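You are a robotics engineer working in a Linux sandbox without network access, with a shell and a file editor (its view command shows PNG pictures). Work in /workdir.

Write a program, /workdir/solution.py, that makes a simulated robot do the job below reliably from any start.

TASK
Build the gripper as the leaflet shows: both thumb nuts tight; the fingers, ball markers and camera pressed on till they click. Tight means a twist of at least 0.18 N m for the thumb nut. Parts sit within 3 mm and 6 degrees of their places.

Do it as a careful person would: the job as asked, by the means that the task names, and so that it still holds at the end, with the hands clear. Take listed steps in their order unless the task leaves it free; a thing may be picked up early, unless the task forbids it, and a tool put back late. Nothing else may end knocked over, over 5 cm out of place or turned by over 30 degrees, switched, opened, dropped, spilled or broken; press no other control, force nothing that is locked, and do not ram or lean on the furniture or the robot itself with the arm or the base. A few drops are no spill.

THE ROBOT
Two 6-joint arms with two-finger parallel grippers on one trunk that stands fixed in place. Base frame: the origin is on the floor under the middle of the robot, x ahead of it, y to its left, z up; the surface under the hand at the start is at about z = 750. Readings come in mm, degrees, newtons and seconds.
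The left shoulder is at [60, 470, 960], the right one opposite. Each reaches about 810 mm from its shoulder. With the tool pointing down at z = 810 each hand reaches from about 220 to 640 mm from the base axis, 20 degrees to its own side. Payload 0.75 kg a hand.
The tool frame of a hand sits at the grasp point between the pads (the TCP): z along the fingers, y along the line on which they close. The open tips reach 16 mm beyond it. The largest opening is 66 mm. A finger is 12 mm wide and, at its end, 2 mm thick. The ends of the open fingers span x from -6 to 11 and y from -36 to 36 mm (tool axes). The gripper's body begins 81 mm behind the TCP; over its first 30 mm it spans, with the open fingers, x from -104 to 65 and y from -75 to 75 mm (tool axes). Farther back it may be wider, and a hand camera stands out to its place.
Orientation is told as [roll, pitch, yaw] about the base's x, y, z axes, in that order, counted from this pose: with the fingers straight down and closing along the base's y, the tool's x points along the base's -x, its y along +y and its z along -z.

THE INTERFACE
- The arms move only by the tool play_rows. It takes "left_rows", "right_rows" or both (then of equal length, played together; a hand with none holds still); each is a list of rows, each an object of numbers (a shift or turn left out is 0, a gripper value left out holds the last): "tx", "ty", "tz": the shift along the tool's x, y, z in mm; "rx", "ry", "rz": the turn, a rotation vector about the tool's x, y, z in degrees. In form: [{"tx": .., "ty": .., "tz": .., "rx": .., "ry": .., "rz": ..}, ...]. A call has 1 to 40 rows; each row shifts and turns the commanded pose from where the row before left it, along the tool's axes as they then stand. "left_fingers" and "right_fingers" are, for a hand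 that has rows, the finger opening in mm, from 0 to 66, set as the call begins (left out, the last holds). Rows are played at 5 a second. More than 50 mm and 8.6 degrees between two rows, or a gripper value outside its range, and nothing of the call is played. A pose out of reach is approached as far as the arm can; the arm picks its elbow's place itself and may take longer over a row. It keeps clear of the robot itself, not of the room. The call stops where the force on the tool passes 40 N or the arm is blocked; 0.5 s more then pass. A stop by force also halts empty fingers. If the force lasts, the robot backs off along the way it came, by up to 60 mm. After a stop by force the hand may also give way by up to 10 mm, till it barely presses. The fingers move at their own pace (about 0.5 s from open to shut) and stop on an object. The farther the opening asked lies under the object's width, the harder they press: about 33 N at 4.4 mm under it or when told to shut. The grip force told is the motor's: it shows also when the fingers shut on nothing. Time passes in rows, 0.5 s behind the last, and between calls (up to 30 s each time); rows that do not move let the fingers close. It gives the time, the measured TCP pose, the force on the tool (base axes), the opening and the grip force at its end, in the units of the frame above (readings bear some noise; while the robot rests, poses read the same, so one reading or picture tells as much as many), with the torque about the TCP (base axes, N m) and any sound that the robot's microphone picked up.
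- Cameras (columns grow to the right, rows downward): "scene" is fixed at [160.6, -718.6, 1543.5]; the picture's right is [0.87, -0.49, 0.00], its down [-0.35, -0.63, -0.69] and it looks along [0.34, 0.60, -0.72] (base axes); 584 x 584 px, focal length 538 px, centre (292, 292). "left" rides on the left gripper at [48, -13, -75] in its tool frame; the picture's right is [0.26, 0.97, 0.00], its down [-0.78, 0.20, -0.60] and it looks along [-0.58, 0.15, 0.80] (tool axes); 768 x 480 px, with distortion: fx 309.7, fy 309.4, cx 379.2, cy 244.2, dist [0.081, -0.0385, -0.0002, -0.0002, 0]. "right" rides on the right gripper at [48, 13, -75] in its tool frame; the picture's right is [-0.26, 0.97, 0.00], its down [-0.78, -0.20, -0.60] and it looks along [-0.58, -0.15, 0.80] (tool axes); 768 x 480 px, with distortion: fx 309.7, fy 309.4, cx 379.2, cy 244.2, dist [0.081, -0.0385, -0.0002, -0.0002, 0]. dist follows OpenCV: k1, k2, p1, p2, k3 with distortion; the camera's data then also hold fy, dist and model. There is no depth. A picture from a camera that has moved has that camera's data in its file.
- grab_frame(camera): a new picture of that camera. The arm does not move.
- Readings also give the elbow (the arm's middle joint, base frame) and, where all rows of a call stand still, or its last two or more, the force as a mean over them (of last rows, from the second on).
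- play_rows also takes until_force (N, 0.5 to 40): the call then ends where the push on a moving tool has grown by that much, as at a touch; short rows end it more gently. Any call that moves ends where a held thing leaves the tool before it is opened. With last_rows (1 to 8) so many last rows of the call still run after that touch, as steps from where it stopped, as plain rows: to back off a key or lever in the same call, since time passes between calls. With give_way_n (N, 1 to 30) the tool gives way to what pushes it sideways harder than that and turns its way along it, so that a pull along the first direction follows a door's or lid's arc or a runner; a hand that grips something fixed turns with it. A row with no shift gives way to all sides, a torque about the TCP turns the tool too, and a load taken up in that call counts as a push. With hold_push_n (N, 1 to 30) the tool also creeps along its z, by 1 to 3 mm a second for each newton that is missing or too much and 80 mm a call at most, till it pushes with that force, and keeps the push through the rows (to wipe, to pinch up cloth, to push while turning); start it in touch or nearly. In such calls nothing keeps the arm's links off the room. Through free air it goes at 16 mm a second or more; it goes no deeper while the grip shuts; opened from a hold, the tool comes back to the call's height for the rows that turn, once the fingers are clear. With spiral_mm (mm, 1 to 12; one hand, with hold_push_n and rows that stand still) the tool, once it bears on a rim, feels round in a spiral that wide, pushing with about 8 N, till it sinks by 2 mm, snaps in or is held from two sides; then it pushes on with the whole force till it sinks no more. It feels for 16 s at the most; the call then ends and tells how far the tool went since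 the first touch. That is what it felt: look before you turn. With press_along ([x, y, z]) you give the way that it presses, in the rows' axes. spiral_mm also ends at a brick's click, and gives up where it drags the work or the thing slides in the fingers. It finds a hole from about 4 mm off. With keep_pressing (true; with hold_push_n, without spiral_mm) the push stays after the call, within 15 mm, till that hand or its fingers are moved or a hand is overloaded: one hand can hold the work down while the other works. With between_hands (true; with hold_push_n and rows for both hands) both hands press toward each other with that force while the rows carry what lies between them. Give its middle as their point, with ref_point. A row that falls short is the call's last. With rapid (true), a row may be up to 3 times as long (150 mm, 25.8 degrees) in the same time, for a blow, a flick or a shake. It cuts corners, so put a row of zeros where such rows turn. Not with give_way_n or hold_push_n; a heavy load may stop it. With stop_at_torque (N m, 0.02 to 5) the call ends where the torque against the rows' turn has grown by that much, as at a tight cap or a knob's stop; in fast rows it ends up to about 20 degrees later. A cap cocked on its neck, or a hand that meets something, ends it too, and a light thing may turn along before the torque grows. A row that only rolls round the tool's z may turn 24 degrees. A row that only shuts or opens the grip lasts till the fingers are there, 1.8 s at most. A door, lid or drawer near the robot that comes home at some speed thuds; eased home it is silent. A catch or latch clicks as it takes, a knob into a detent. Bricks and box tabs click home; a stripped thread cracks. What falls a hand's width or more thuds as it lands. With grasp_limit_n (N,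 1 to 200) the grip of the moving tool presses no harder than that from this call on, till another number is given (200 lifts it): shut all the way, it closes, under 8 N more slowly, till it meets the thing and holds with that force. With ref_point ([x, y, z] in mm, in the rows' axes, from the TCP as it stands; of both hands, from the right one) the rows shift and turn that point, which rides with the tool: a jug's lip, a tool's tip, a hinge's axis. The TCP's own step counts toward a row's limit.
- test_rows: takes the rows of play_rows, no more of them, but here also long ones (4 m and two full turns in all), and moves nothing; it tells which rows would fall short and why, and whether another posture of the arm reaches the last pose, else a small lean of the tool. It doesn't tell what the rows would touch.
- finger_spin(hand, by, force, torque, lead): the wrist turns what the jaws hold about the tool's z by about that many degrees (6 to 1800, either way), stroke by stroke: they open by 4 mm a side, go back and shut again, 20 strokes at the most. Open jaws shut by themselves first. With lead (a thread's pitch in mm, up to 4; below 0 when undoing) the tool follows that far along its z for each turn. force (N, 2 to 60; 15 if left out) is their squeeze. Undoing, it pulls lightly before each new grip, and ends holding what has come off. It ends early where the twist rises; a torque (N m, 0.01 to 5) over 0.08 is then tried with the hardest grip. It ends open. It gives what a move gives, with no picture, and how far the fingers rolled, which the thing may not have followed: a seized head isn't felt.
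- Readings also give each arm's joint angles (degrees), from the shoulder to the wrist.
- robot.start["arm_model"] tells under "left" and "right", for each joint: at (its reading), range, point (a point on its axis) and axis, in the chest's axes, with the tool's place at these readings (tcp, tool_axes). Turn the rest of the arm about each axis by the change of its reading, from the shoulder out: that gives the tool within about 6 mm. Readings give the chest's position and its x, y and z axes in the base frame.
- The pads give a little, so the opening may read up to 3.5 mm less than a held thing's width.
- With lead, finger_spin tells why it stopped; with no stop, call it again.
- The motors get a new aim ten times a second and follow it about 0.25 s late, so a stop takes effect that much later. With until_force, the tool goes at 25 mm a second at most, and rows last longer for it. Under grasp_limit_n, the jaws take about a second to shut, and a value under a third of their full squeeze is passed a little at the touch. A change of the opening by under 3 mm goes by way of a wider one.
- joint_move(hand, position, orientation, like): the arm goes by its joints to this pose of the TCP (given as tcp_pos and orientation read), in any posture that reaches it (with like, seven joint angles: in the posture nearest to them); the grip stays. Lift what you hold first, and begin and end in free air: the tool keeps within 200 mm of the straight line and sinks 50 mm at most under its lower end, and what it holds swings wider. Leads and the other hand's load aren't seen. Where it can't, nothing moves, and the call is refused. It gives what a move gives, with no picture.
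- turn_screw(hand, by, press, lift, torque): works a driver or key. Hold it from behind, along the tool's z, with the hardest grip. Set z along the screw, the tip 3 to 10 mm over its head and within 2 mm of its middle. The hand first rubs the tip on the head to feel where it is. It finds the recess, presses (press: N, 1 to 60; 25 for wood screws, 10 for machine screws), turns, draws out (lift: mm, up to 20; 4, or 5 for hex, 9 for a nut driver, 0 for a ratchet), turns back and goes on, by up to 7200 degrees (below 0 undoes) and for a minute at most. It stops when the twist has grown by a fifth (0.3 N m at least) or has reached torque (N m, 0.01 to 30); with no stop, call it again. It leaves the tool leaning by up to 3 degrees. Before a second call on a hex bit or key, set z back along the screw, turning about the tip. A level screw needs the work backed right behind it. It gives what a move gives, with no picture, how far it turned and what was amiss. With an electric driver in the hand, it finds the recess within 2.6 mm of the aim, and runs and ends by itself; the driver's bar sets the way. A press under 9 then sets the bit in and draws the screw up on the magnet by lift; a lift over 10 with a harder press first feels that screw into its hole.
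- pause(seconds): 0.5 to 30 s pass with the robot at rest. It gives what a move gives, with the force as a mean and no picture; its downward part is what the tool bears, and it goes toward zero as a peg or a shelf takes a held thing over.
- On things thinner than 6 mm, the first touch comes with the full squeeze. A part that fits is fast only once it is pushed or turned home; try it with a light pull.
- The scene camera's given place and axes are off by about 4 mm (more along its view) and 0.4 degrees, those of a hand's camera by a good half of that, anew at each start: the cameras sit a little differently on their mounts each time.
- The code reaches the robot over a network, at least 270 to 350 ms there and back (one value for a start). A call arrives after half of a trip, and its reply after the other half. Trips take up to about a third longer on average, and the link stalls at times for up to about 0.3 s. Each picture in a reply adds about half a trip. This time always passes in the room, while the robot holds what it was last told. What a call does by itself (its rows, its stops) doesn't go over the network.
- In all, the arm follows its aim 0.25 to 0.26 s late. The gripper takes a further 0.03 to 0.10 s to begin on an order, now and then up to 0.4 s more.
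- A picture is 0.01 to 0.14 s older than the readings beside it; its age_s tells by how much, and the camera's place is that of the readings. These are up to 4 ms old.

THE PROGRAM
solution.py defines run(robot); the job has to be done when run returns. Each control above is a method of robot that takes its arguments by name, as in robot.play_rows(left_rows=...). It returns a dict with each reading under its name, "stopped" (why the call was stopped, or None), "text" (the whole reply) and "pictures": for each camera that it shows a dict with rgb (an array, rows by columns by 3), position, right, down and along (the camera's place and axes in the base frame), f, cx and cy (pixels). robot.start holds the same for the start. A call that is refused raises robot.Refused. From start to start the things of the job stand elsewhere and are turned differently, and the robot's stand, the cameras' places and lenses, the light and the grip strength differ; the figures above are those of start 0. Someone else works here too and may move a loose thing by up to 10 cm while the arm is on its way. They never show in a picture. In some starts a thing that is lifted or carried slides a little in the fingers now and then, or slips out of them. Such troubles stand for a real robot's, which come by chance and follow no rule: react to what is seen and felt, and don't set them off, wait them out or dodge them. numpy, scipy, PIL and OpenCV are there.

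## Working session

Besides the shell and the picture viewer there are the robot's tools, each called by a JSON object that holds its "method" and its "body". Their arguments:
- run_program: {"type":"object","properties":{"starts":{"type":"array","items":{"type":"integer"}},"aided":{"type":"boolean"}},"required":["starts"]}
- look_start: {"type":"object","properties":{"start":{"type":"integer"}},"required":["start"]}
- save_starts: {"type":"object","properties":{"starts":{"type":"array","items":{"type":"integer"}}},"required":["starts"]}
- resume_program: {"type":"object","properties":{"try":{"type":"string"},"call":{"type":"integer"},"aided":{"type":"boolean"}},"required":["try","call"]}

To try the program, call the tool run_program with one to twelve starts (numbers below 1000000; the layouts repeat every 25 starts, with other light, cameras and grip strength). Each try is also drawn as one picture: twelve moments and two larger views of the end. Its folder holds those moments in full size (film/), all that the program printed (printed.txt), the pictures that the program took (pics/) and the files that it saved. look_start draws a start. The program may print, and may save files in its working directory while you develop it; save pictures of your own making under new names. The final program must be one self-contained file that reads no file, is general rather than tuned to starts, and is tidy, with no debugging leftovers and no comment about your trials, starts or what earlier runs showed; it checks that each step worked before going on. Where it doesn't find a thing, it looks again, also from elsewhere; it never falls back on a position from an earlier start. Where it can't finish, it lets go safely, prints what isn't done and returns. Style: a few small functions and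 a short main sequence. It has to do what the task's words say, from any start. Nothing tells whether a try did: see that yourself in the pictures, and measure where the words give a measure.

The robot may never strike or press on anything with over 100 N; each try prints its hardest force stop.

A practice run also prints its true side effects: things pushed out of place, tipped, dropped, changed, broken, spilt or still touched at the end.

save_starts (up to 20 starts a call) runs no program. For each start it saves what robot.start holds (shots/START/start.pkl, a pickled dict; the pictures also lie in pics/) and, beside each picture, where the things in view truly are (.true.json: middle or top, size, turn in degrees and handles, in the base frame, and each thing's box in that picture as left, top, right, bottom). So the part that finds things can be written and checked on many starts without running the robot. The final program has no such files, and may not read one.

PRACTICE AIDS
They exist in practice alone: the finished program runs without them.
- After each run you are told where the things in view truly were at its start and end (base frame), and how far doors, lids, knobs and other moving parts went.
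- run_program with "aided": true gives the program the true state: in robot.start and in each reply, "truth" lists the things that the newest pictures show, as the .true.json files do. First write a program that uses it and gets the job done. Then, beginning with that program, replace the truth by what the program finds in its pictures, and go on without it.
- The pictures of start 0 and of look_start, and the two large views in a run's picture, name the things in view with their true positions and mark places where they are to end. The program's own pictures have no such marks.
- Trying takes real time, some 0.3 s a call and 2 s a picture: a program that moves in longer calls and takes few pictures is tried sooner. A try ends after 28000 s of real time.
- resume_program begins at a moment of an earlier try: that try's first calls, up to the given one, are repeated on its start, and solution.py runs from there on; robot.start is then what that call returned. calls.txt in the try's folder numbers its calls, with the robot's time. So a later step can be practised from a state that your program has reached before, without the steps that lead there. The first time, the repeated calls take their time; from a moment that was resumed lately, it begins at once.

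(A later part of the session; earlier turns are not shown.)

```bash
cd /workdir; cat src/f_arm.py src/g_hand.py src/h_plan.py
```

```text
# ---------------------------------------------------------------- the arms

SIDES = {"left": 1, "right": -1}
UPPER_ARM, FOREARM, HAND = np.array([59.55, 0, 300]), 300.0, 199.75
REACH = 595.0
LIMITS = np.array([[-170, -100, 14, -125, 10, -166], [170, 66, 172, 125, 121, 166]])
SAG = np.array([0, -1.15, -0.55, 0, -0.05, 0])           # degrees from a resting joint to its command
FRICTION = np.array([0.2, 0.65, 0.5, 0.25, 0.22, 0.45])  # degrees by which a moving joint trails
STIFFNESS = np.array([150, 160, 160, 20, 20, 10])        # N m a radian
TRUNK = (865, 910, 960, 1000), (208, 187, 150, 130)      # heights, and the least x of the hand's body at each


def shoulder(side):
    return np.array([60, 470 * SIDES[side], 960.0])


def links(side, q):
    """The frames of the six joints and of the tool."""
    spin = -SIDES[side]
    steps = (shift(*shoulder(side)) @ turn(z=spin * q[0]), turn(y=q[1]), shift(*UPPER_ARM) @ turn(y=q[2]),
             shift(z=FOREARM) @ turn(z=spin * q[3]), turn(y=q[4]), turn(z=spin * q[5]), shift(z=HAND))
    return list(itertools.accumulate(steps, np.matmul))


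def tool_at(side, q):
    return links(side, q)[-1]


def wrist_of(side, tool):
    return tool[:3, 3] - HAND * tool[:3, 2] - shoulder(side)


def joints_for(side, tool):
    wrist, upper, spin = wrist_of(side, tool), norm(UPPER_ARM), -SIDES[side]
    span = np.clip(norm(wrist), 60, upper + FOREARM - 0.01)
    kink = heading(UPPER_ARM[[2, 0]])
    swing = heading(wrist)
    lean = heading((wrist[2], norm(wrist[:2]))) - kink - acos((upper ** 2 + span ** 2 - FOREARM ** 2) / (2 * upper * span))
    bend = 180 + kink - acos((upper ** 2 + FOREARM ** 2 - span ** 2) / (2 * upper * FOREARM))
    rest = (turn(z=swing) @ turn(y=lean + bend)).T @ tool
    return np.array([spin * swing, lean, bend, spin * heading(rest[:, 2]), acos(rest[2, 2]), spin * heading((-rest[2, 0], rest[2, 1]))])


def crowding(gap, wanted):
    return np.inf if gap < 0 else 6 * max(0, 1 - gap / wanted) ** 2


def strain(side, tool):
    """How awkward a pose is for the arm: 0 is easy, infinite is out of reach."""
    span = norm(wrist_of(side, tool))
    if span > REACH:
        return np.inf
    q, body = joints_for(side, tool), apply(tool, [(0, -35, -80), (0, 35, -80), (0, 0, -150)])
    if (q < LIMITS[0]).any() or (q > LIMITS[1]).any():
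        return np.inf
    excess = np.array([(span - 560) / 25, (abs(q[5]) - 140) / 20, (30 - q[4]) / 15, abs(q[3]) / 90]).clip(0)
    return excess @ excess + crowding((body[:, 0] - np.interp(body[:, 2], *TRUNK)).min(), 20)


def give(side, q, point, force):
    """By how many degrees the commands must lie beyond the joints for the hand to push with this force at this point."""
    frames = links(side, q)
    axes = [frame[:3, 1] if k in (1, 2, 4) else -SIDES[side] * frame[:3, 2] for k, frame in enumerate(frames[:6])]
    torque = [np.cross(point - frame[:3, 3], force) @ axis / 1000 for frame, axis in zip(frames, axes)]
    return np.degrees(torque / STIFFNESS)


def read_pose(reply, side):
    pose = shift(*reply[side + "_tcp_pos"])
    pose[:3, :3] = Rotation.from_euler("xyz", reply[side + "_orientation"], degrees=True).as_matrix()
    return pose @ DOWN


def camera_pose(picture):
    pose = shift(*picture["position"])
    pose[:3, :3] = Rotation.from_matrix(np.array([picture["right"], picture["down"], picture["along"]]).T).as_matrix()
    return pose


class Trouble(Exception):
    """Something did not work."""


class Stuck(Trouble):
    """An arm did not get where it was sent."""


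class Arm:
    """One arm. `errors` holds the offsets of its six joint readings and of its camera's mount."""

    def __init__(self, robot, side, errors):
        self.robot, self.side, self.errors = robot, side, errors
        self.mount = inv(read_pose(robot.start, side)) @ camera_pose(robot.start["pictures"][side])
        self.load, self.origin = None, None  # the part in the jaws, and its pose when it was taken
        self.sag, self.white, self.clicked = SAG, None, False
        self.note(robot.start)
        self.command, self.astray = self.raw, True

    def note(self, reply):
        self.raw = joints_for(self.side, read_pose(reply, self.side))
        self.gap = reply[self.side + "_finger_gap"]
        self.reply = reply
        self.listen(reply)

    def listen(self, reply):
        """Keep track of whether the held part has clicked home, and not come off again."""
        for sound in re.findall(r"\b(snap|pop)\b", reply["text"].partition("heard")[2]):
            self.clicked = sound == "snap"

    @property
    def q(self):
        return self.raw + self.errors[:6]

    @property
    def pose(self):
        return tool_at(self.side, self.q)

    def camera(self, change=np.zeros(12)):
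        return tool_at(self.side, self.q + change[:6]) @ self.mount @ untwist(self.errors[6:] + change[6:])

    def play(self, commands, fingers=None, **options):
        """Send joint commands as rows. False if the robot stopped on the way."""
        rows, last = [], tool_at(self.side, self.command)
        for q in commands:
            goal = tool_at(self.side, q)
            rolls = norm(twist(inv(last) @ goal)[:5]) < 1e-5
            count = int(max(np.divide(gap_between(last, goal), (49, 23.5 if rolls else 8.4)))) + 1
            for pose in [blend(last, goal, (k + 1) / count) for k in range(count)]:
                rows.append(dict(zip(("tx", "ty", "tz", "rx", "ry", "rz"), twist(inv(last) @ pose).round(4).tolist())))
                last = pose
        if fingers is not None:
            options[self.side + "_fingers"] = float(np.clip(fingers, 0, 66))
        for first in range(0, len(rows), 40):
            self.note(self.robot.play_rows(**{self.side + "_rows": rows[first:first + 40]}, **options))
            stopped = bool(self.reply["stopped"]) or "short" in self.reply["text"]
            self.command, self.astray = self.raw if stopped else commands[-1], self.astray or stopped
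            if self.load is not None and (self.gap < 4 or "left the tool" in self.reply["text"]):
                self.origin = None
                raise Trouble("it slipped out of the jaws")
            if stopped:
                return False
        return True

    def jump(self, q):
        """Go by the joints, in free air. This also makes the command known again."""
        command = q - self.errors[:6] + self.sag
        goal = tool_at(self.side, command)
        angles = Rotation.from_matrix((goal @ DOWN)[:3, :3]).as_euler("xyz", degrees=True)
        try:
            self.note(self.robot.joint_move(hand=self.side, position=goal[:3, 3].tolist(), orientation=angles.tolist(),
                                            like=np.insert(command, 2, 0).tolist()))
        except self.robot.Refused:
            log("jump refused")  #LOG
            return
        self.astray = bool(self.reply["stopped"])
        self.command = self.raw if self.astray else command

    def follow(self, path, fingers=None, extra=0.0, **options):
        """Go through these joint angles, with commands that lead each joint by its friction, and by `extra` more."""
        lead, here, commands = np.clip(self.command - self.raw, self.sag - 1.6 * FRICTION, self.sag + 1.6 * FRICTION), self.q, []
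        for q in path:
            lead = np.clip(lead + 2.5 * (q - here), np.minimum(lead, self.sag - FRICTION), np.maximum(lead, self.sag + FRICTION))
            commands.append(q - self.errors[:6] + lead)
            here = q
        return self.play(np.array(commands) + extra, fingers, **options)

    def line(self, goal, step=20.0, start=None, angle=6.0):
        """Joint angles along a straight line of the tool."""
        start = self.pose if start is None else start
        count = int(max(np.divide(gap_between(start, goal), (step, angle)))) + 1
        return [joints_for(self.side, blend(start, goal, (k + 1) / count)) for k in range(count)]

    def slide(self, goal, step=20.0):
        return self.follow(self.line(goal, step))

    def set_fingers(self, opening):
        self.play([self.command] * 3, opening)

    def let_go(self, opening):
        """Open the jaws, with the joints pushing neither way."""
        self.load = None
        self.play([self.raw + self.sag] * 3, opening)

# ---------------------------------------------------------------- the hand's own shape

# Sections of one finger: z, x from, x to, and its inner and outer side (from the gripping face).
FINGER_SECTIONS = np.array([[16, -5, 8.5, 0, 2.5], [0, -8, 12, 0, 7], [-20, -16, 17, 2, 14], [-40, -25, 23, 4, 21],
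                            [-55, -30, 30, 5, 25], [-81, -25, 25, 0, 25]])
FINGER_OUTLINE = np.array([[-2, 0, 16.5], [8, 0, 16.5], [8, 2.5, 16.5], [-28, 9, -53], [-28, 25, -53], [19, 5, -39],
                           [23, 20, -45], [24, 7, -56], [26, 25, -57], [0, 8, -68], [15, 25, -70]])
PAD = np.array([1.5, 0, 8])  # the middle of a grip, from the TCP
APPROACH = 65.0              # how far back along its fingers the hand waits before a grip


@functools.lru_cache(256)
def hand_balls(opening):
    """Balls (x, y, z, radius) that cover the hand, in the tool's axes."""
    balls = []
    for z in (16, 12, 8, 4, 0, -6, -12, -18, -25, -32, -40, -48, -56, -66, -76):
        low, high, inner, outer = (np.interp(-z, -FINGER_SECTIONS[:, 0], column) for column in FINGER_SECTIONS.T[1:])
        middle, half = (low + high) / 2, (high - low) / 2
        across = [(middle + part * half, inner) for part in (-1, -0.5, 0, 0.5, 1)] + [(middle + part * half, outer) for part in (-0.7, 0, 0.7)]
        balls += [(x, k * (opening / 2 + y), z, 0) for x, y in across for k in (-1, 1)]
    balls += [(x, y, -97, 16) for x in (-12, 12) for y in np.linspace(-61, 61, 9)]
    balls += [(54, y, -78, 14) for y in (-13, 13)] + [(35, 0, -90, 12)]
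    balls += [(x, y, z, 22) for x, z in ((-83, -120), (-80, -140), (-50, -145)) for y in (-8, 8)]
    balls += [(0, 0, z, 42) for z in (-135, -170, -205)]
    return np.array(balls, float)


def take_shot(arm):
    """A new picture of the arm's camera, with the fingers marked as hiding what is behind them."""
    reply = arm.robot.grab_frame(camera=arm.side)
    arm.listen(reply)
    shot = Shot(reply["pictures"][arm.side], arm.camera(), arm.white)
    arm.white = shot.white
    for k in (-1, 1):
        shot.cover(apply(inv(shot.pose) @ arm.pose, (FINGER_OUTLINE + (0, arm.gap / 2, 0)) * (1, k, 1)), 5)
    return shot


def view_pose(arm, target, distance, ray, fits):
    """A tool pose from which the camera sees the target along (about) this ray, clear of the fingers."""
    sight = arm.mount[:3, :3] @ (0, -0.33, 1)
    outward, options = heading(target - shoulder(arm.side)), []
    for swing, tilt, roll in itertools.product((0, -40, 40), range(-10, 65, 10), range(-150, 151, 30)):
        tool = turn(z=outward + swing) @ turn(y=-tilt) @ DOWN @ turn(z=roll)
        way = tool[:3, :3] @ sight / norm(sight)
        tool[:3, 3] = target - distance * way - tool[:3, :3] @ arm.mount[:3, 3]
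        cost = strain(arm.side, tool) + (acos(way @ ray / norm(ray)) / 12) ** 2
        if cost < np.inf:
            options.append((cost + np.abs(joints_for(arm.side, tool) - arm.q)[3:].sum() / 150, tool))
    return next((tool for _, tool in sorted(options, key=lambda option: option[0]) if fits(tool)), None)


class Gauge:
    """A Kalman filter for the errors of both arms' readings and for the pose of the base, fed by pictures of the base."""

    ARM_SPREAD = [0.7, 0.7, 0.7, 2.5, 2.5, 2.5, 2.2, 2.2, 2.2, 0.3, 0.3, 0.3]
    NOISE = np.diag(np.square([0.5, 0.5, 0.5, 0.2, 0.2, 0.12]))

    def __init__(self):
        self.errors = np.zeros(24)
        self.spread = np.diag(np.square(self.ARM_SPREAD * 2 + [40, 40, 2, 0.1, 0.1, 10]))
        self.base = None

    def share(self, side):
        return slice(0, 12) if side == "left" else slice(12, 24)

    def loosen(self, distance, angle):
        self.spread[24:, 24:] += np.diag(np.square([distance, distance, 0, 0, 0, angle]))

    def rates(self, arm):
        """How the base's apparent pose changes with each unknown."""
        rates, seen = np.zeros((6, 30)), inv(self.base) @ arm.camera()
        changes = [twist(seen @ inv(arm.camera(step)) @ self.base) / 0.01 for step in 0.01 * np.eye(12)]
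        rates[:, self.share(arm.side)], rates[:, 24:] = np.array(changes).T, np.eye(6)
        return rates

    def prior(self, arm):
        rates = self.rates(arm)
        return self.base, np.linalg.inv(rates @ self.spread @ rates.T + self.NOISE)

    def learn(self, arm, pose, stiffness):
        """Take in a fit that was made with `prior`. Gives the fitted pose as the corrected camera sees it."""
        weight, seen = self.prior(arm)[1], inv(arm.camera()) @ pose
        gain = self.spread @ self.rates(arm).T @ weight
        change = gain @ twist(inv(self.base) @ pose)
        self.spread -= gain @ (np.linalg.inv(weight) - np.linalg.inv(stiffness)) @ gain.T
        self.spread[:24, :24] += np.diag(np.square(0.015 * np.array(self.ARM_SPREAD * 2)))
        self.errors += change[:24]
        self.base = self.base @ untwist(change[24:])
        return arm.camera() @ seen

# ---------------------------------------------------------------- planning


def clearance(balls, things):
    """The least gap between balls (x, y, z, radius) and things."""
    least = 40.0
    for thing in things:
        shape, local = thing.shape, apply(inv(thing.pose), balls[:, :3])
        near = (np.abs(local - shape.middle) - (shape.high - shape.middle)).max(1) - balls[:, 3] < least
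        if near.any():
            least = min(least, (shape.distances(local[near]) - balls[near, 3]).min())
    return least


def placed(pose, balls):
    return np.c_[apply(pose, balls[:, :3]), balls[:, 3]]


def balls_of(thing):
    edges = thing.shape.edges[::len(thing.shape.edges) // 80 + 1]
    return placed(thing.pose, np.r_[edges[:, [0, 1, 2, 12]], np.pad(corners_of(thing.shape), ((0, 0), (0, 1)))])


def arm_balls(arm):
    return hand_balls(66) if arm.load is None else np.r_[hand_balls(round(arm.gap)), balls_of(arm.load)]


def lowest(balls):
    return (balls[:, 2] - balls[:, 3]).min()


def tilt_of(tool):
    return acos(-tool[2, 2])


def cheapest(options, more):
    """The least (cost, option), where `more` gives each option's further cost, which is slow to reckon."""
    best = np.inf, None
    for cost, option in sorted(options, key=lambda item: item[0]):
        if cost >= best[0]:
            break
        best = min(best, (cost + more(option), option), key=lambda item: item[0])
    return best


class Grasp:
    """A way to hold a part: `tool` is the tool's pose in the part's axes."""

    def __init__(self, point, way, width, pitch, back, slack, cost):
        self.tool = shift(*point) @ turn(z=way - 90) @ DOWN @ turn(y=pitch) @ shift(*-PAD) @ shift(z=-back)
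        self.width, self.pitch, self.cost = width, pitch, cost + 0.4 * back + (20 - slack) / 4
        self.opening, self.release = min(66, width + slack), min(66, width + 8)


@functools.cache
def grasps_of(kind):
    grasps = []
    for (rank, (point, way, width)), half, pitch, back, slack in itertools.product(
            enumerate(kind.grips), (0, 180) if kind.turns == 1 else (0,), range(-150, 151, 10), (0, 2.5, 5, 7), (20, 9)):
        grasp = Grasp(point, way + half, width, pitch, back, slack, 0.5 * rank)
        tips = apply(grasp.tool, [(1.5, side * (width / 2 - 1.5), 14.7) for side in (-1, 1)])
        if kind.shape.inside(tips).all() and clearance(placed(grasp.tool, hand_balls(width)), [Thing(kind, np.eye(4))]) > -1:
            grasps.append(grasp)
    return grasps


def room_cost(side, tool, opening, things, floor):
    """The cost of the things and the table that crowd the hand at this pose and on its way there."""
    balls = hand_balls(opening) + np.outer(16 - hand_balls(opening)[:, 2], (0, 0, 0, 0.05))
    cost = crowding(lowest(placed(tool, balls)) - floor, 2.5) + strain(side, tool @ shift(z=-APPROACH)) / 3
    if cost == np.inf:
        return cost
    return cost + crowding(min(clearance(placed(tool @ shift(z=-back), balls), things) for back in (0, 20, 45)), 9)


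def pick_pose(side, thing, grasp, things):
    """The cheapest (cost, tool pose) to take a thing with this grasp. Closing jaws may turn the thing a little into line."""
    kind, options = thing.kind, []
    slants = [(0, 0)] if not kind.turns and thing.upright else itertools.product(kind.yields[0], kind.yields[1])
    for (yaw, roll), same in itertools.product(slants, alike(kind)):
        tool = thing.pose @ same @ grasp.tool
        if tool[2, 2] < -0.2:
            pad, across = apply(tool, PAD), np.cross(tool[:3, 1], (0, 0, 1))
            tool = shift(*pad) @ turn(z=yaw) @ turn(*roll * across) @ shift(*-pad) @ tool
            cost = (yaw / 10) ** 2 + (roll / 5) ** 2 + (tilt_of(tool) / 35) ** 2 + (tool[2, 1] / 0.25) ** 2
            options.append((cost + strain(side, tool) + 8 * sum(max(np.divide(gap_between(tool, old), (12, 20))) < 1 for old in thing.missed), tool))
    floor = max(TABLE, min(lowest(balls_of(thing)), TABLE + 4))
    return cheapest(options, lambda tool: room_cost(side, tool, grasp.opening, things, floor)
                    + crowding(clearance(placed(tool, hand_balls(grasp.opening)), [thing]), 2.5))


def put_pose(side, grasp, poses, things, lean):
    """The cheapest (cost, pose) of these (cost, pose) for a held part. `lean` is the hand's tilt that costs one."""
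    options = [(cost + strain(side, pose @ grasp.tool) + (grasp.pitch / lean) ** 2, pose) for cost, pose in poses]
    return cheapest(options, lambda pose: room_cost(side, pose @ grasp.tool, grasp.release, things, TABLE))


class Carry:
    """A plan to take a thing and to put it down at `goal`."""

    def __init__(self, side, thing, grasp):
        self.side, self.thing, self.grasp = side, thing, grasp
        self.cost, self.tool, self.goal = np.inf, None, None


def plan_carry(thing, goals, things, lean, most=90, through=()):
    """The cheapest way for either arm to bring a thing to one of the goals, a list of (cost, pose)."""
    def rest_of(plan):
        cost, plan.tool = pick_pose(plan.side, thing, plan.grasp, things)
        if cost < np.inf:
            more, plan.goal = put_pose(plan.side, plan.grasp, goals, things, lean)
            cost += more - (plan.grasp.pitch / lean) ** 2 + max((strain(plan.side, pose @ plan.grasp.tool) for pose in through), default=0)
        return cost

    sides = [side for side in SIDES if norm(thing.middle - shoulder(side)) < 830]
    cost, plan = cheapest([(grasp.cost + (grasp.pitch / lean) ** 2, Carry(side, thing, grasp))
                           for side in sides for grasp in grasps_of(thing.kind) if abs(grasp.pitch) <= most], rest_of)
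    if plan:
        plan.cost = cost
    return plan


def base_costs(places, points):
    """For places of the base (x, y, yaw), the cost of coming near these points or the table's edge."""
    x, y, yaw = np.moveaxis(places.astype(np.float32)[..., None], -2, 0)
    cos, sin, right, ahead = np.cos(np.radians(yaw)), np.sin(np.radians(yaw)), points[:, 0] - x, points[:, 1] - y
    gap = np.maximum(np.abs(cos * right + sin * ahead) - BASE.shape.high[0], np.abs(cos * ahead - sin * right) - BASE.shape.high[1]).min(-1)
    near_edge = (x - np.abs(cos) * BASE.shape.high[0] - np.abs(sin) * BASE.shape.high[1])[..., 0]
    return ((30 - gap).clip(0) / 8) ** 2 + ((222 - near_edge).clip(0) / 12) ** 2


def work_cost(places):
    """How hard it is for both arms to work from above on the base at these places (x, y, yaw)."""
    along = 75 * np.stack([np.cos(np.radians(places[..., 2])), np.sin(np.radians(places[..., 2]))], -1)
    spans = [np.linalg.norm(places[..., :2] + k * along - shoulder(side)[:2], axis=-1) for side, k in (("left", 0), ("right", 1), ("right", -1))]
    return sum(((span - 545).clip(0) / 12) ** 2 for span in spans)


def plan_slide(base, things, seed):
    """Poses along which the base can slide between the parts to a good place for the work; none if it is in one."""
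    points = np.concatenate([distant(balls_of(thing)[:, :2], 12) for thing in things if norm(thing.middle[:2] - (400, 20)) < 450]).astype(np.float32)
    random, start = np.random.default_rng(seed), np.r_[base[:2, 3], heading(base[:3, 0])]
    if work_cost(start) < 6:
        return []
    best, spread = np.linspace(start, (290, -30, start[2] + wrap(70 - start[2], 180)), 4), np.array([[0, 0, 0], [70, 70, 45], [70, 70, 45], [15, 20, 20]])
    for scale in (1, 1, 0.7, 0.5, 0.3, 0.15):
        stops = best + scale * spread * random.normal(size=(500, 4, 3)) * random.random((500, 1, 1))
        places = np.concatenate([np.linspace(stops[:, k], stops[:, k + 1], 9) for k in range(3)])
        crowd = base_costs(places, points)
        length = np.linalg.norm(np.diff(stops, axis=1), axis=2).sum(1)
        best = stops[np.argmin(crowd.max(0) + crowd.mean(0) + crowd[-1] + work_cost(stops[:, 3]) + length / 100)]
    log("slide", best.ravel(), base_costs(np.concatenate([np.linspace(best[k], best[k + 1], 4) for k in range(3)]), points))  #LOG
    places = [np.linspace(a, b, int(max(norm((b - a)[:2]) / 9, abs(b - a)[2] / 3)) + 2)[1:] for a, b in zip(best, best[1:])]
    return [shift(x, y, base[2, 3]) @ turn(z=yaw) for x, y, yaw in np.concatenate(places)]


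def raised(side, tool, height):
    """The pose that much higher, drawn in where the arm would not reach it."""
    tool = shift(z=max(0, height)) @ tool
    wrist = wrist_of(side, tool)
    spare = math.sqrt(max(0, REACH ** 2 - wrist[2] ** 2)) / norm(wrist[:2])
    return shift(*wrist[:2] * min(0, spare - 1)) @ tool if height > 0 else tool


def route(arm, goal, things):
    """Joint angles that lead up, over the things and down to the goal."""
    balls, start, routes = arm_balls(arm), arm.pose, []
    near = norm((goal - start)[:2, 3]) < 70 and gap_between(start, goal)[1] < 30
    for height in (0,) * near + (95, 130, 165, 210):
        up, over = (raised(arm.side, tool, TABLE + height - lowest(placed(tool, balls))) for tool in (start, goal))
        first, last = joints_for(arm.side, up), joints_for(arm.side, over)
        count = int(max(gap_between(up, over)[0] / 28, np.abs(last - first).max() / 5.5)) + 2
        middle = [first + (last - first) * (1 - math.cos(math.pi * (k + 1) / count)) / 2 for k in range(count)]
        swept = [placed(tool_at(arm.side, q), balls) for q in middle]
        gap = min(min(clearance(points, things), lowest(points) - TABLE - height + 40) for points in swept)
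        routes.append((gap, arm.line(up, 25) + middle + arm.line(goal, 16, over)))
        if gap > (22 if height else 4):
            break
    return max(routes, key=lambda item: item[0])[1]
```

```bash
cd /workdir; cat src/i_bench.py src/j_moves.py
```

```text
# ---------------------------------------------------------------- the bench


class Bench:
    """What the program knows of the table: the base, the parts built onto it and those that lie about."""

    def __init__(self, robot):
        self.robot, self.gauge = robot, Gauge()
        self.arms = {side: Arm(robot, side, self.gauge.errors[self.gauge.share(side)]) for side in SIDES}
        self.leaflet, self.loose, self.built = find_leaflet(robot.start["pictures"]["scene"]), [], {}
        self.base_lost = False
        self.lost_at = None  # where a part that is missing was last known to be
        self.moves = 0       # how often a part was only brought nearer since the last one was built on

    def place_of(self, step):
        return step.place if step.host is None else self.built[step.host] @ step.place

    def open_steps(self, kind):
        return [step for step in STEPS if step.kind is kind and step not in self.built]

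    def assembly(self):
        base = self.gauge.base
        return [] if base is None else [Thing(BASE, base)] + [Thing(step.kind, base @ place) for step, place in self.built.items()]

    def things(self, without=None):
        """All that the hand must keep clear of."""
        fixed = [] if without is not None and without.kind is BASE else self.assembly()
        return [self.leaflet, *fixed, *(thing for thing in self.loose if thing is not without and thing.score > 0.55)]

    def members(self):
        return [(BASE.shape, np.eye(4))] + [(step.kind.shape, place) for step, place in self.built.items()]


def park_pose(side):
    return shift(250, SIDES[side] * 560, 1080) @ DOWN


def go(bench, arm, goal, opening=None):
    """Bring the tool to a pose in free air, with the other arm out of the way."""
    for other in bench.arms.values():
        if other is not arm and gap_between(other.pose, park_pose(other.side))[0] > 40:
            travel(bench, other, park_pose(other.side))
    travel(bench, arm, goal, opening)


def travel(bench, arm, goal, opening=None):
    for _ in range(3):
        if arm.astray:
            arm.jump(joints_for(arm.side, raised(arm.side, arm.pose, 8)))
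        arm.follow(route(arm, goal, bench.things(arm.load)), opening)
        if max(np.divide(gap_between(arm.pose, goal), (25, 12))) < 1:
            return
        log("travel stopped", arm.reply["text"][:300], twist(inv(goal) @ arm.pose))  #LOG
        arm.astray = True
    raise Stuck(f"the {arm.side} arm was stopped on its way")


def look(bench, arm, target, distance, slope, swing=0):
    """A shot of the target from about this distance, or None if the arm can't get there.

    The camera looks down and, by the slope, away from the shoulder; the swing (degrees) takes it round the target.
    """
    def fits(tool):
        balls = placed(tool, arm_balls(arm))
        return lowest(balls) > TABLE + (85 if distance > 190 else 70) and clearance(balls, bench.things()) > 30

    ray = apply(turn(z=heading(target - shoulder(arm.side)) + swing), (slope, 0, -1))
    tool = view_pose(arm, target, distance, ray, fits)
    if tool is not None:
        with contextlib.suppress(Stuck):
            go(bench, arm, tool, 66 if arm.load is None else None)
            return take_shot(arm)


def nearer_arm(bench, point):
    return bench.arms["left" if point[1] > 0 else "right"]


def held(arm):
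    """The arm's load, as something that hides what is behind it."""
    return [] if arm.load is None else [(arm.load.shape, arm.pose @ arm.load.pose)]


def measure_base(bench, arm, shot, slack=(1.2, 0.6)):
    """Fit the assembly in a shot and learn from it. Gives the base's pose as this camera sees it, or None."""
    gauge, members, spread = bench.gauge, bench.members(), bench.gauge.spread.copy()
    if arm.load is not None and arm.load.kind.long:  # it hides most of the base, so earlier views count for more
        slack = (0.5, 0.08)
    for more, tries, spans in ((slack, 1, (8, 4, 2)), (slack, 4, (12, 6, 3, 2)), ((8, 4), 14, (16, 9, 4, 2))):
        gauge.loosen(*more)
        prior = gauge.prior(arm)
        pose, match, stiffness = best_fit(shot, members, prior, held(arm), tries, spans)
        log("  base", arm.side, round(match, 2), twist(inv(gauge.base) @ pose), round(surprise(pose, prior), 1))  #LOG
        keep(shot, "base", [(s, pose @ p) for s, p in members] + held(arm))  #LOG
        if match > (0.58 if tries == 1 else 0.5) and surprise(pose, prior) < 40:
            return gauge.learn(arm, pose, stiffness)
    gauge.spread = spread


def find_base(bench):
    """Look over the middle of the table till the base is seen."""
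    last = (450, 20) if bench.gauge.base is None else bench.gauge.base[:2, 3]
    for offset, side in itertools.product([(0, 0), (40, 130), (40, -130), (-100, 0), (0, 280), (0, -280)], SIDES):
        arm, middle = bench.arms[side], np.r_[np.add(last, offset), TABLE]
        shot = look(bench, arm, middle, 330, 0.35)
        for thing in detect(shot, BASE, spots_near(middle, 170, BASE.spacing), count=2)[:2] if shot else []:
            log("base?", round(thing.score, 2), twist(thing.pose))  #LOG
            if thing.score > 0.3 and confirm_base(bench, arm, thing.pose):
                bench.base_lost = False
                return
    raise Trouble("the base was not found")


def confirm_base(bench, arm, pose):
    """Take a closer look at what may be the base."""
    gauge = bench.gauge
    before, spread = gauge.base, gauge.spread.copy()
    flat = shift(*pose[:2, 3], TABLE if before is None else before[2, 3]) @ turn(z=heading(pose[:3, 0]))
    gauge.base = flat
    shot = look(bench, arm, apply(flat, (0, 0, 25)), 260, 0.5)
    for gauge.base in (flat, flat @ turn(z=180)) if shot else ():
        gauge.loosen(12, 4)
        if settle_base(bench, arm, shot):
            return True
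    gauge.base, gauge.spread = before, spread
    return False


def settle_base(bench, arm, shot):
    """Like measure_base, for a shot in which the base may lie far from where it is expected."""
    gauge = bench.gauge
    pose, match, _ = best_fit(shot, bench.members(), belief(gauge.base, 14, 14, 7, 2.5, 2.5, 4), tries=25, spans=(14, 8, 4, 2))
    pose, match, stiffness = refine(shot, bench.members(), pose, gauge.prior(arm), spans=(3, 2))
    log("  settle", arm.side, round(match, 2), twist(inv(gauge.base) @ pose))  #LOG
    keep(shot, "settle", [(s, pose @ p) for s, p in bench.members()])  #LOG
    if match > 0.6:
        gauge.learn(arm, pose, stiffness)
    return match > 0.6


def calibrate(bench, arm):
    """Learn an arm's errors from views of the base from all sides."""
    good = 0
    for swing in (0, 75, 150, 210, 285, 20, 110, 250, 330, 180):
        shot = look(bench, arm, apply(bench.gauge.base, (0, 0, 20)), 230 if good else 280, 0.7, swing)
        if shot:
            seen = good > 1 and measure_base(bench, arm, shot, (0.1, 0.05)) is not None
            good += seen or settle_base(bench, arm, shot)
        if good == 6:
            return True
    return False


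def table_cells(bench):
    """Points all over the part of the table that the arms can reach."""
    cells = [np.array([x, y, TABLE]) for y in range(-675, 676, 45) for x in range(235, 830, 45)]
    return [cell for cell in cells if min(norm(cell - shoulder(side)) for side in SIDES) < 810
            and clearance(np.array([[*cell, 0]]), [bench.leaflet]) > 10]


def in_sight(bench, shot, cell, distance):
    points = cell + np.array([(-18, -18, 0), (18, -18, 0), (-18, 18, 0), (18, 18, 0), (0, 0, 45)])
    seen = apply(inv(shot.pose), points)
    return (norm(seen[0]) < distance and (seen[:, 2] > 0.55 * norm(seen[0])).all() and shot.sees(shot.pixels(seen)).all()
            and not any(hidden(shot, cell + (0, 0, 15), thing) for thing in bench.things() if thing.kind.long))


def hidden(shot, point, thing):
    to_own = inv(thing.pose)
    return thing.shape.hides(apply(to_own, [point]), apply(to_own, shot.pose[:3, 3]))[0]


def notice(bench, shot, kinds, cells, fallen):
    """Add the parts that a shot shows near these cells to the loose ones."""
    fixed = [bench.leaflet] + bench.assembly()
    for kind in kinds:
        for thing in detect(shot, kind, distant(cells, 60) if kind.long else cells, fallen, 5, hiding(fixed[1:], cells)):
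            if (thing.score > 0.42 and clearance(np.array([[*thing.middle, 0]]), fixed) > 1 and not hidden(shot, thing.middle, bench.leaflet)
                    and not any(other.kind is kind and overlap(thing, other) for other in fixed)):
                bench.loose.append(thing)
    bench.loose = distinct(bench.loose)


def hiding(things, points):
    """Those of the things that are near enough to hide something at these points, as (shape, pose)."""
    return [(thing.shape, thing.pose) for thing in things
            if any(norm(thing.middle - point) < 70 + thing.shape.size / 2 for point in points)]


def sweep(bench, kinds, cells, distance, fallen=False, swing=0):
    """Look at these cells of the table, first ones first, and notice parts. Pauses after each look."""
    cells = [cell for cell in cells if clearance(np.array([[*cell + (0, 0, 5), 0]]), bench.assembly()) > 0]
    while cells:
        target = np.mean([cell for cell in cells if norm(cell - cells[0]) < 0.4 * distance], axis=0)
        arm = nearer_arm(bench, target)
        shot = look(bench, arm, target, distance, 0.45, swing)
        shown = [norm(cell - target) < 40 or cell is cells[0] or bool(shot) and in_sight(bench, shot, cell, 1.35 * distance) for cell in cells]
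        if shot:
            notice(bench, shot, kinds, list(itertools.compress(cells, shown)), fallen)
            keep(shot, "sweep", [(t.shape, t.pose) for t in bench.loose])  #LOG
        log("sweep", arm.side, target, bool(shot), sum(shown), len(cells))  #LOG
        cells = [cell for cell, done in zip(cells, shown) if not done]
        yield


def survey(bench):
    """Find the base, learn the arms' errors and look for all parts."""
    for side, arm in bench.arms.items():
        arm.jump(joints_for(side, park_pose(side)))
    again = find_leaflet(bench.robot.grab_frame(camera="scene")["pictures"]["scene"])
    bench.leaflet = max(bench.leaflet, again, key=lambda thing: thing.score)
    find_base(bench)
    for arm in bench.arms.values():
        if not calibrate(bench, arm):
            find_base(bench)
            calibrate(bench, arm)
        log("errors", arm.errors, twist(bench.gauge.base))  #LOG
    for _ in sweep(bench, PARTS, table_cells(bench), 300):
        pass
    return True


# ---------------------------------------------------------------- fine moves


def miss(arm, goal, points):
    """How far these points (tool axes) lie beside where the goal would have them, at the most."""
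    return np.linalg.norm((apply(arm.pose, points) - apply(goal, points))[:, :2], axis=1).max()


def creep(arm, goal, way, points, tolerance, tries=3):
    """Stop exactly at a pose, with every joint ready to go on in the direction `way`.

    Joints with friction can't make small corrections, so each try backs off and comes again with a better command.
    """
    q = joints_for(arm.side, goal)
    ahead = joints_for(arm.side, shift(*6 * np.array(way)) @ goal) - q
    sense = np.where(ahead < 0, -1, 1)
    back = sense * np.maximum(np.abs(ahead), 0.55)
    for k in range(tries):
        end = q - arm.errors[:6] + arm.sag + FRICTION * sense
        if not arm.play([end - back - 2 * FRICTION * sense] * 2 + [end - back * part for part in np.linspace(0.8, 0, 6)]):
            return
        off = gap_between(arm.pose, goal)[0]
        arm.sag = np.clip(arm.sag + (q - arm.q) * (0.85 if off > 2.2 else 0.5), SAG - 2, SAG + 2)
        log("   creep", round(miss(arm, goal, points), 2), twist(inv(goal) @ arm.pose))  #LOG
        if miss(arm, goal, points) < tolerance * (1 + 0.25 * k) and off < 2.5:
            return


def retreat(arm, opening):
    """Open the jaws and draw the hand back along its fingers."""
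    arm.let_go(opening)
    arm.slide(arm.pose @ shift(z=-APPROACH), 9)


# ---------------------------------------------------------------- searching


def refit(bench, shot, thing):
    """Mend a thing's pose from a close shot. False if it is not there any more."""
    kind, others = thing.kind, hiding(bench.things(thing)[1:], [thing.middle])
    fits = [fit_thing(shot, kind, thing.pose, others)]
    if fits[0].score < 0.7:
        level = max(TABLE, lowest(balls_of(thing)) - kind.wobble[0] - 4)
        fits += detect(shot, kind, spots_near(thing.middle, 25, 25, level), True, 2, others)[:1]
    best = max(fits, key=lambda fit: fit.score + 0.04 * (fit is fits[0]) + 0.04 * fit.upright)
    agreed = max(np.divide(best.off(thing.pose), (9, 15))) < 1
    log("  refit", kind.name, [round(fit.score, 2) for fit in fits], twist(inv(thing.pose) @ best.pose), best.upright, error_of(best))  #LOG
    keep(shot, "refit", [(best.shape, best.pose)])  #LOG
    if best.score < (0.45 if thing.sure and agreed else 0.54):
        bench.loose.remove(thing)
        return False
    thing.looks = (thing.looks + 1) * agreed
    thing.sure = best.sure or agreed and (thing.sure or best.upright or thing.looks > 1)
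    thing.pose, thing.score = best.pose, max(best.score, 0.56)
    return True


def inspect(bench, kind, least):
    """Take closer looks at doubtful parts of this kind, likeliest first. Pauses after each part."""
    for thing in sorted(bench.loose, key=lambda thing: -thing.score):
        if thing.kind is kind and not thing.sure and thing.score > least:
            arm = nearer_arm(bench, thing.middle)
            for swing in (0, 70, -70):
                shot = look(bench, arm, thing.middle, 160 + kind.shape.size / 3, 0.6, swing) or look(bench, arm, thing.middle, 240, 0.6, swing)
                if shot and (not refit(bench, shot, thing) or thing.sure):
                    break
            else:
                bench.loose.remove(thing)
            yield


def search_assembly(bench, kind):
    """Look from several sides for a part that has dropped onto the assembly or into its place. Pauses after each look."""
    levels = (10, 63 if not bench.open_steps(DECK) else 21)
    for swing, arm in itertools.product((-50, 50), bench.arms.values()):
        shot = look(bench, arm, apply(bench.gauge.base, (0, 0, 40)), 220, 0.5, swing)
        base = shot and measure_base(bench, arm, shot)
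        if base is not None:
            others = hiding(bench.assembly(), [base[:3, 3]])
            fits = [fit_thing(shot, kind, base @ bench.place_of(step) @ shift(z=share * step.depth), others)
                    for step in bench.open_steps(kind) for share in (0, 0.5, 1)]
            bench.loose += [fit for fit in fits if fit.score > 0.5]
            notice(bench, shot, [kind], apply(base, list(itertools.product(range(-80, 81, 40), (-40, 0, 40), levels))), True)
            keep(shot, "assembly", [(t.shape, t.pose) for t in bench.loose if t.kind is kind])  #LOG
        yield


def search(bench, kind, lost_at):
    """Look for parts of a kind, first near where one was lost and then all over the table. Pauses after each look."""
    middle = bench.gauge.base[:3, 3] if lost_at is None else lost_at
    cells = sorted(table_cells(bench), key=lambda cell: norm(cell - middle))
    near = [cell for cell in cells if lost_at is not None and norm((cell - middle)[:2]) < 150]
    rounds = [sweep(bench, [kind], area, distance, True, swing)
              for area, distance, swing in ((near, 240, 0), (near, 220, 80), (cells, 290, 30), (cells, 250, -40))]
    rounds.insert(0 if lost_at is not None and norm((lost_at - bench.gauge.base[:3, 3])[:2]) < 110 else 3, search_assembly(bench, kind))
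    for looks in rounds:
        for _ in looks:
            yield
            yield from inspect(bench, kind, 0.52)
        yield from inspect(bench, kind, 0.45)


def locate(bench, kind):
    """The loose parts of this kind, after a search if some are missing."""
    wanted = len(bench.open_steps(kind))
    for _ in itertools.chain([None], search(bench, kind, bench.lost_at)):
        found = [thing for thing in bench.loose if thing.kind is kind and thing.sure]
        if len(found) >= wanted:
            break
    bench.lost_at = None
    if not found:
        raise Trouble("it was not found")
    return sorted(found, key=lambda thing: -thing.score)[:wanted]


# ---------------------------------------------------------------- taking and putting down


def measure_load(arm, shot, first=False):
    """Mend the pose of the part in the hand from a shot. False if it is not seen there."""
    load, pad = arm.load, arm.pose @ shift(*PAD)
    members, fits = [(load.shape, shift(*-PAD) @ load.pose)], []
    for spread, tries in (((2, 1, 1.5, 1.2, 3, 1.5) if first else (0.7, 0.4, 0.7, 0.6, 1.2, 0.6), 2), ((5, 1, 5, 2, 12, 3), 14)):
        fits.append(best_fit(shot, members, belief(pad, *spread), tries=tries, spans=(12, 7, 4, 2)))
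        if fits[0][1] > 0.62:
            break
    pose, match, _ = max(fits, key=lambda fit: fit[1] + 0.06 * (fit is fits[0]))
    log("  load", load.kind.name, [round(fit[1], 2) for fit in fits], twist(inv(pad) @ pose), "gap", arm.gap)  #LOG
    keep(shot, "load", [(load.shape, pose @ members[0][1])])  #LOG
    if match > 0.35:
        load.pose = inv(arm.pose) @ pose @ members[0][1]
    return match > 0.35


def check_load(arm, first=False):
    """Take a shot that shows the part in the hand, and mend its pose."""
    for _ in range(2):
        shot = take_shot(arm)
        if measure_load(arm, shot, first):
            return shot
        arm.slide(shift(z=12) @ arm.pose, 4)
    raise Trouble("it does not lie in the jaws as it should")


def check_place(bench, arm, thing):
    """Look from above a grasp whether the thing is still there, and mend its pose."""
    before, shot = thing.pose, take_shot(arm)
    if thing.kind is BASE:
        thing.pose = base_in(bench, arm, shot)
    elif not refit(bench, shot, thing):
        bench.lost_at = thing.middle
        raise Trouble("it is not where it was")
    if norm(thing.middle - apply(before, thing.shape.middle)) > 10 or gap_between(before, thing.pose)[1] > 12:
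        raise Trouble("it lies otherwise than it seemed")


def base_in(bench, arm, shot):
    pose = measure_base(bench, arm, shot)
    if pose is None:
        bench.base_lost = True
        raise Trouble("the base is not where it was")
    return pose


def grip(bench, plan):
    """Close the hand on the plan's thing."""
    arm, thing, grasp = bench.arms[plan.side], plan.thing, plan.grasp
    hold = inv(thing.pose) @ plan.tool
    above = shift(z=-min(APPROACH - 15, 24 - apply(inv(hold), corners_of(thing.shape))[:, 2].min()))
    go(bench, arm, plan.tool @ shift(z=-APPROACH), grasp.opening)
    check_place(bench, arm, thing)
    arm.slide(thing.pose @ hold @ above @ shift(z=-6), 12)
    creep(arm, thing.pose @ hold @ above, plan.tool[:3, 2], [PAD], 1.3)
    check_place(bench, arm, thing)
    tool = thing.pose @ hold
    if miss(arm, tool @ above, [PAD]) > 2:
        creep(arm, tool @ above, tool[:3, 2], [PAD], 1.3, 2)
    arm.slide(tool, 4)
    if (inv(tool) @ arm.pose)[2, 3] < -3:
        arm.slide(tool @ shift(z=-1), 1)
    slip = twist(inv(tool) @ arm.pose)
    arm.set_fingers(0)
    log("  at grasp", slip, "gap", arm.gap, grasp.width)  #LOG
    if not -5 < arm.gap - grasp.width < 2.5:
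        thing.missed.append(plan.tool)
        retreat(arm, grasp.opening)
        raise Trouble("the grasp missed")
    arm.load, arm.origin = Thing(thing.kind, shift(-slip[0], 0, -slip[2]) @ inv(grasp.tool)), thing.pose
    bench.loose = [other for other in bench.loose if other is not thing]


def pick(bench, plan):
    """Take the plan's thing and lift it."""
    arm = bench.arms[plan.side]
    grip(bench, plan)
    arm.slide(raised(arm.side, arm.pose, 45), 7)
    check_load(arm, first=True)


def put_down(bench, arm, goal):
    """Set the held part down at this pose and let go."""
    load, arm.origin = arm.load, None
    go(bench, arm, raised(arm.side, goal @ inv(load.pose), 25))
    measure_load(arm, take_shot(arm))
    tool = goal @ inv(load.pose)
    creep(arm, shift(z=14) @ tool, (0, 0, -1), [PAD], 3, 2)
    arm.slide(shift(z=-2) @ tool, 2.5)
    log("  put", twist(inv(goal) @ arm.pose @ load.pose))  #LOG
    bench.loose.append(Thing(load.kind, shift(*(arm.pose @ load.pose - goal)[:2, 3]) @ goal, 0.8))
    retreat(arm, min(66, arm.gap + 14))


def free_spots(bench, thing, sides):
    """Poses (cost, pose) for a part on the front strip or the middle of the table, in easy reach of one of these arms."""
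    things, carrier, spots, goals = bench.things(thing), nearer_arm(bench, thing.middle).side, [], []
    for x, y in itertools.product(range(270, 490, 25), range(-560, 561, 35)):
        spot = np.array([x, y, TABLE])
        if x < 330 or abs(y) < 150:
            spans = {side: norm((spot - shoulder(side))[:2]) for side in SIDES}
            excess = max(0, min(abs(spans[side] - 400) for side in sides) - 60) / 50, max(0, spans[carrier] - 560) / 70
            gap = clearance(np.array([[*spot, thing.shape.size / 2 + 35]]), things)
            spots.append((crowding(gap + 30, 60) + norm(excess) ** 2 + norm(spot - thing.middle) / 500, spot))
    for cost, spot in sorted(spots, key=lambda item: item[0])[:4]:
        goals += [(cost, shift(*spot) @ turn(z=yaw)) for yaw in range(0, 360, 30)]
        inward = heading(shoulder(carrier) - spot)
        goals += [(cost + 9, shift(*spot) @ turn(z=inward - heading(rest[:3, 2])) @ rest)
                  for rest in rest_poses(thing.kind, True) if abs(rest[2, 2]) < 0.1 and not thing.upright]
    return goals


def free_hands(bench):
    """After trouble: put a part that is still held back where it was taken, and let go."""
    for arm in bench.arms.values():
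        if arm.load is not None and arm.origin is not None:
            arm.slide(raised(arm.side, arm.pose, 35), 6)
            put_down(bench, arm, arm.origin)
        elif arm.load is not None:
            bench.lost_at, bench.base_lost = apply(arm.pose, PAD), bench.base_lost or arm.load.kind is BASE
            retreat(arm, min(66, arm.gap + 14))


def bring_base_near(bench, attempt):
    """Slide the base to where both arms can work on it from above. True once it is there."""
    base = Thing(BASE, bench.gauge.base)
    path = plan_slide(base.pose, bench.things(base), attempt)
    plan = path and plan_carry(base, [(0, path[-1])], bench.things(base), 30, 40, path[::2])
    log("base plan", plan and (plan.side, plan.grasp.pitch, plan.grasp.width, round(plan.cost, 1), twist(plan.goal)))  #LOG
    if plan:
        arm = bench.arms[plan.side]
        grip(bench, plan)
        arm.origin = None
        try:
            arm.follow([joints_for(arm.side, shift(z=1) @ pose @ inv(arm.load.pose)) for pose in path])
        finally:
            bench.gauge.base = arm.pose @ arm.load.pose
            bench.gauge.base[2, 3] = base.pose[2, 3]
        retreat(arm, plan.grasp.opening)
        bench.base_lost = not confirm_base(bench, arm, bench.gauge.base)
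    return not path
```

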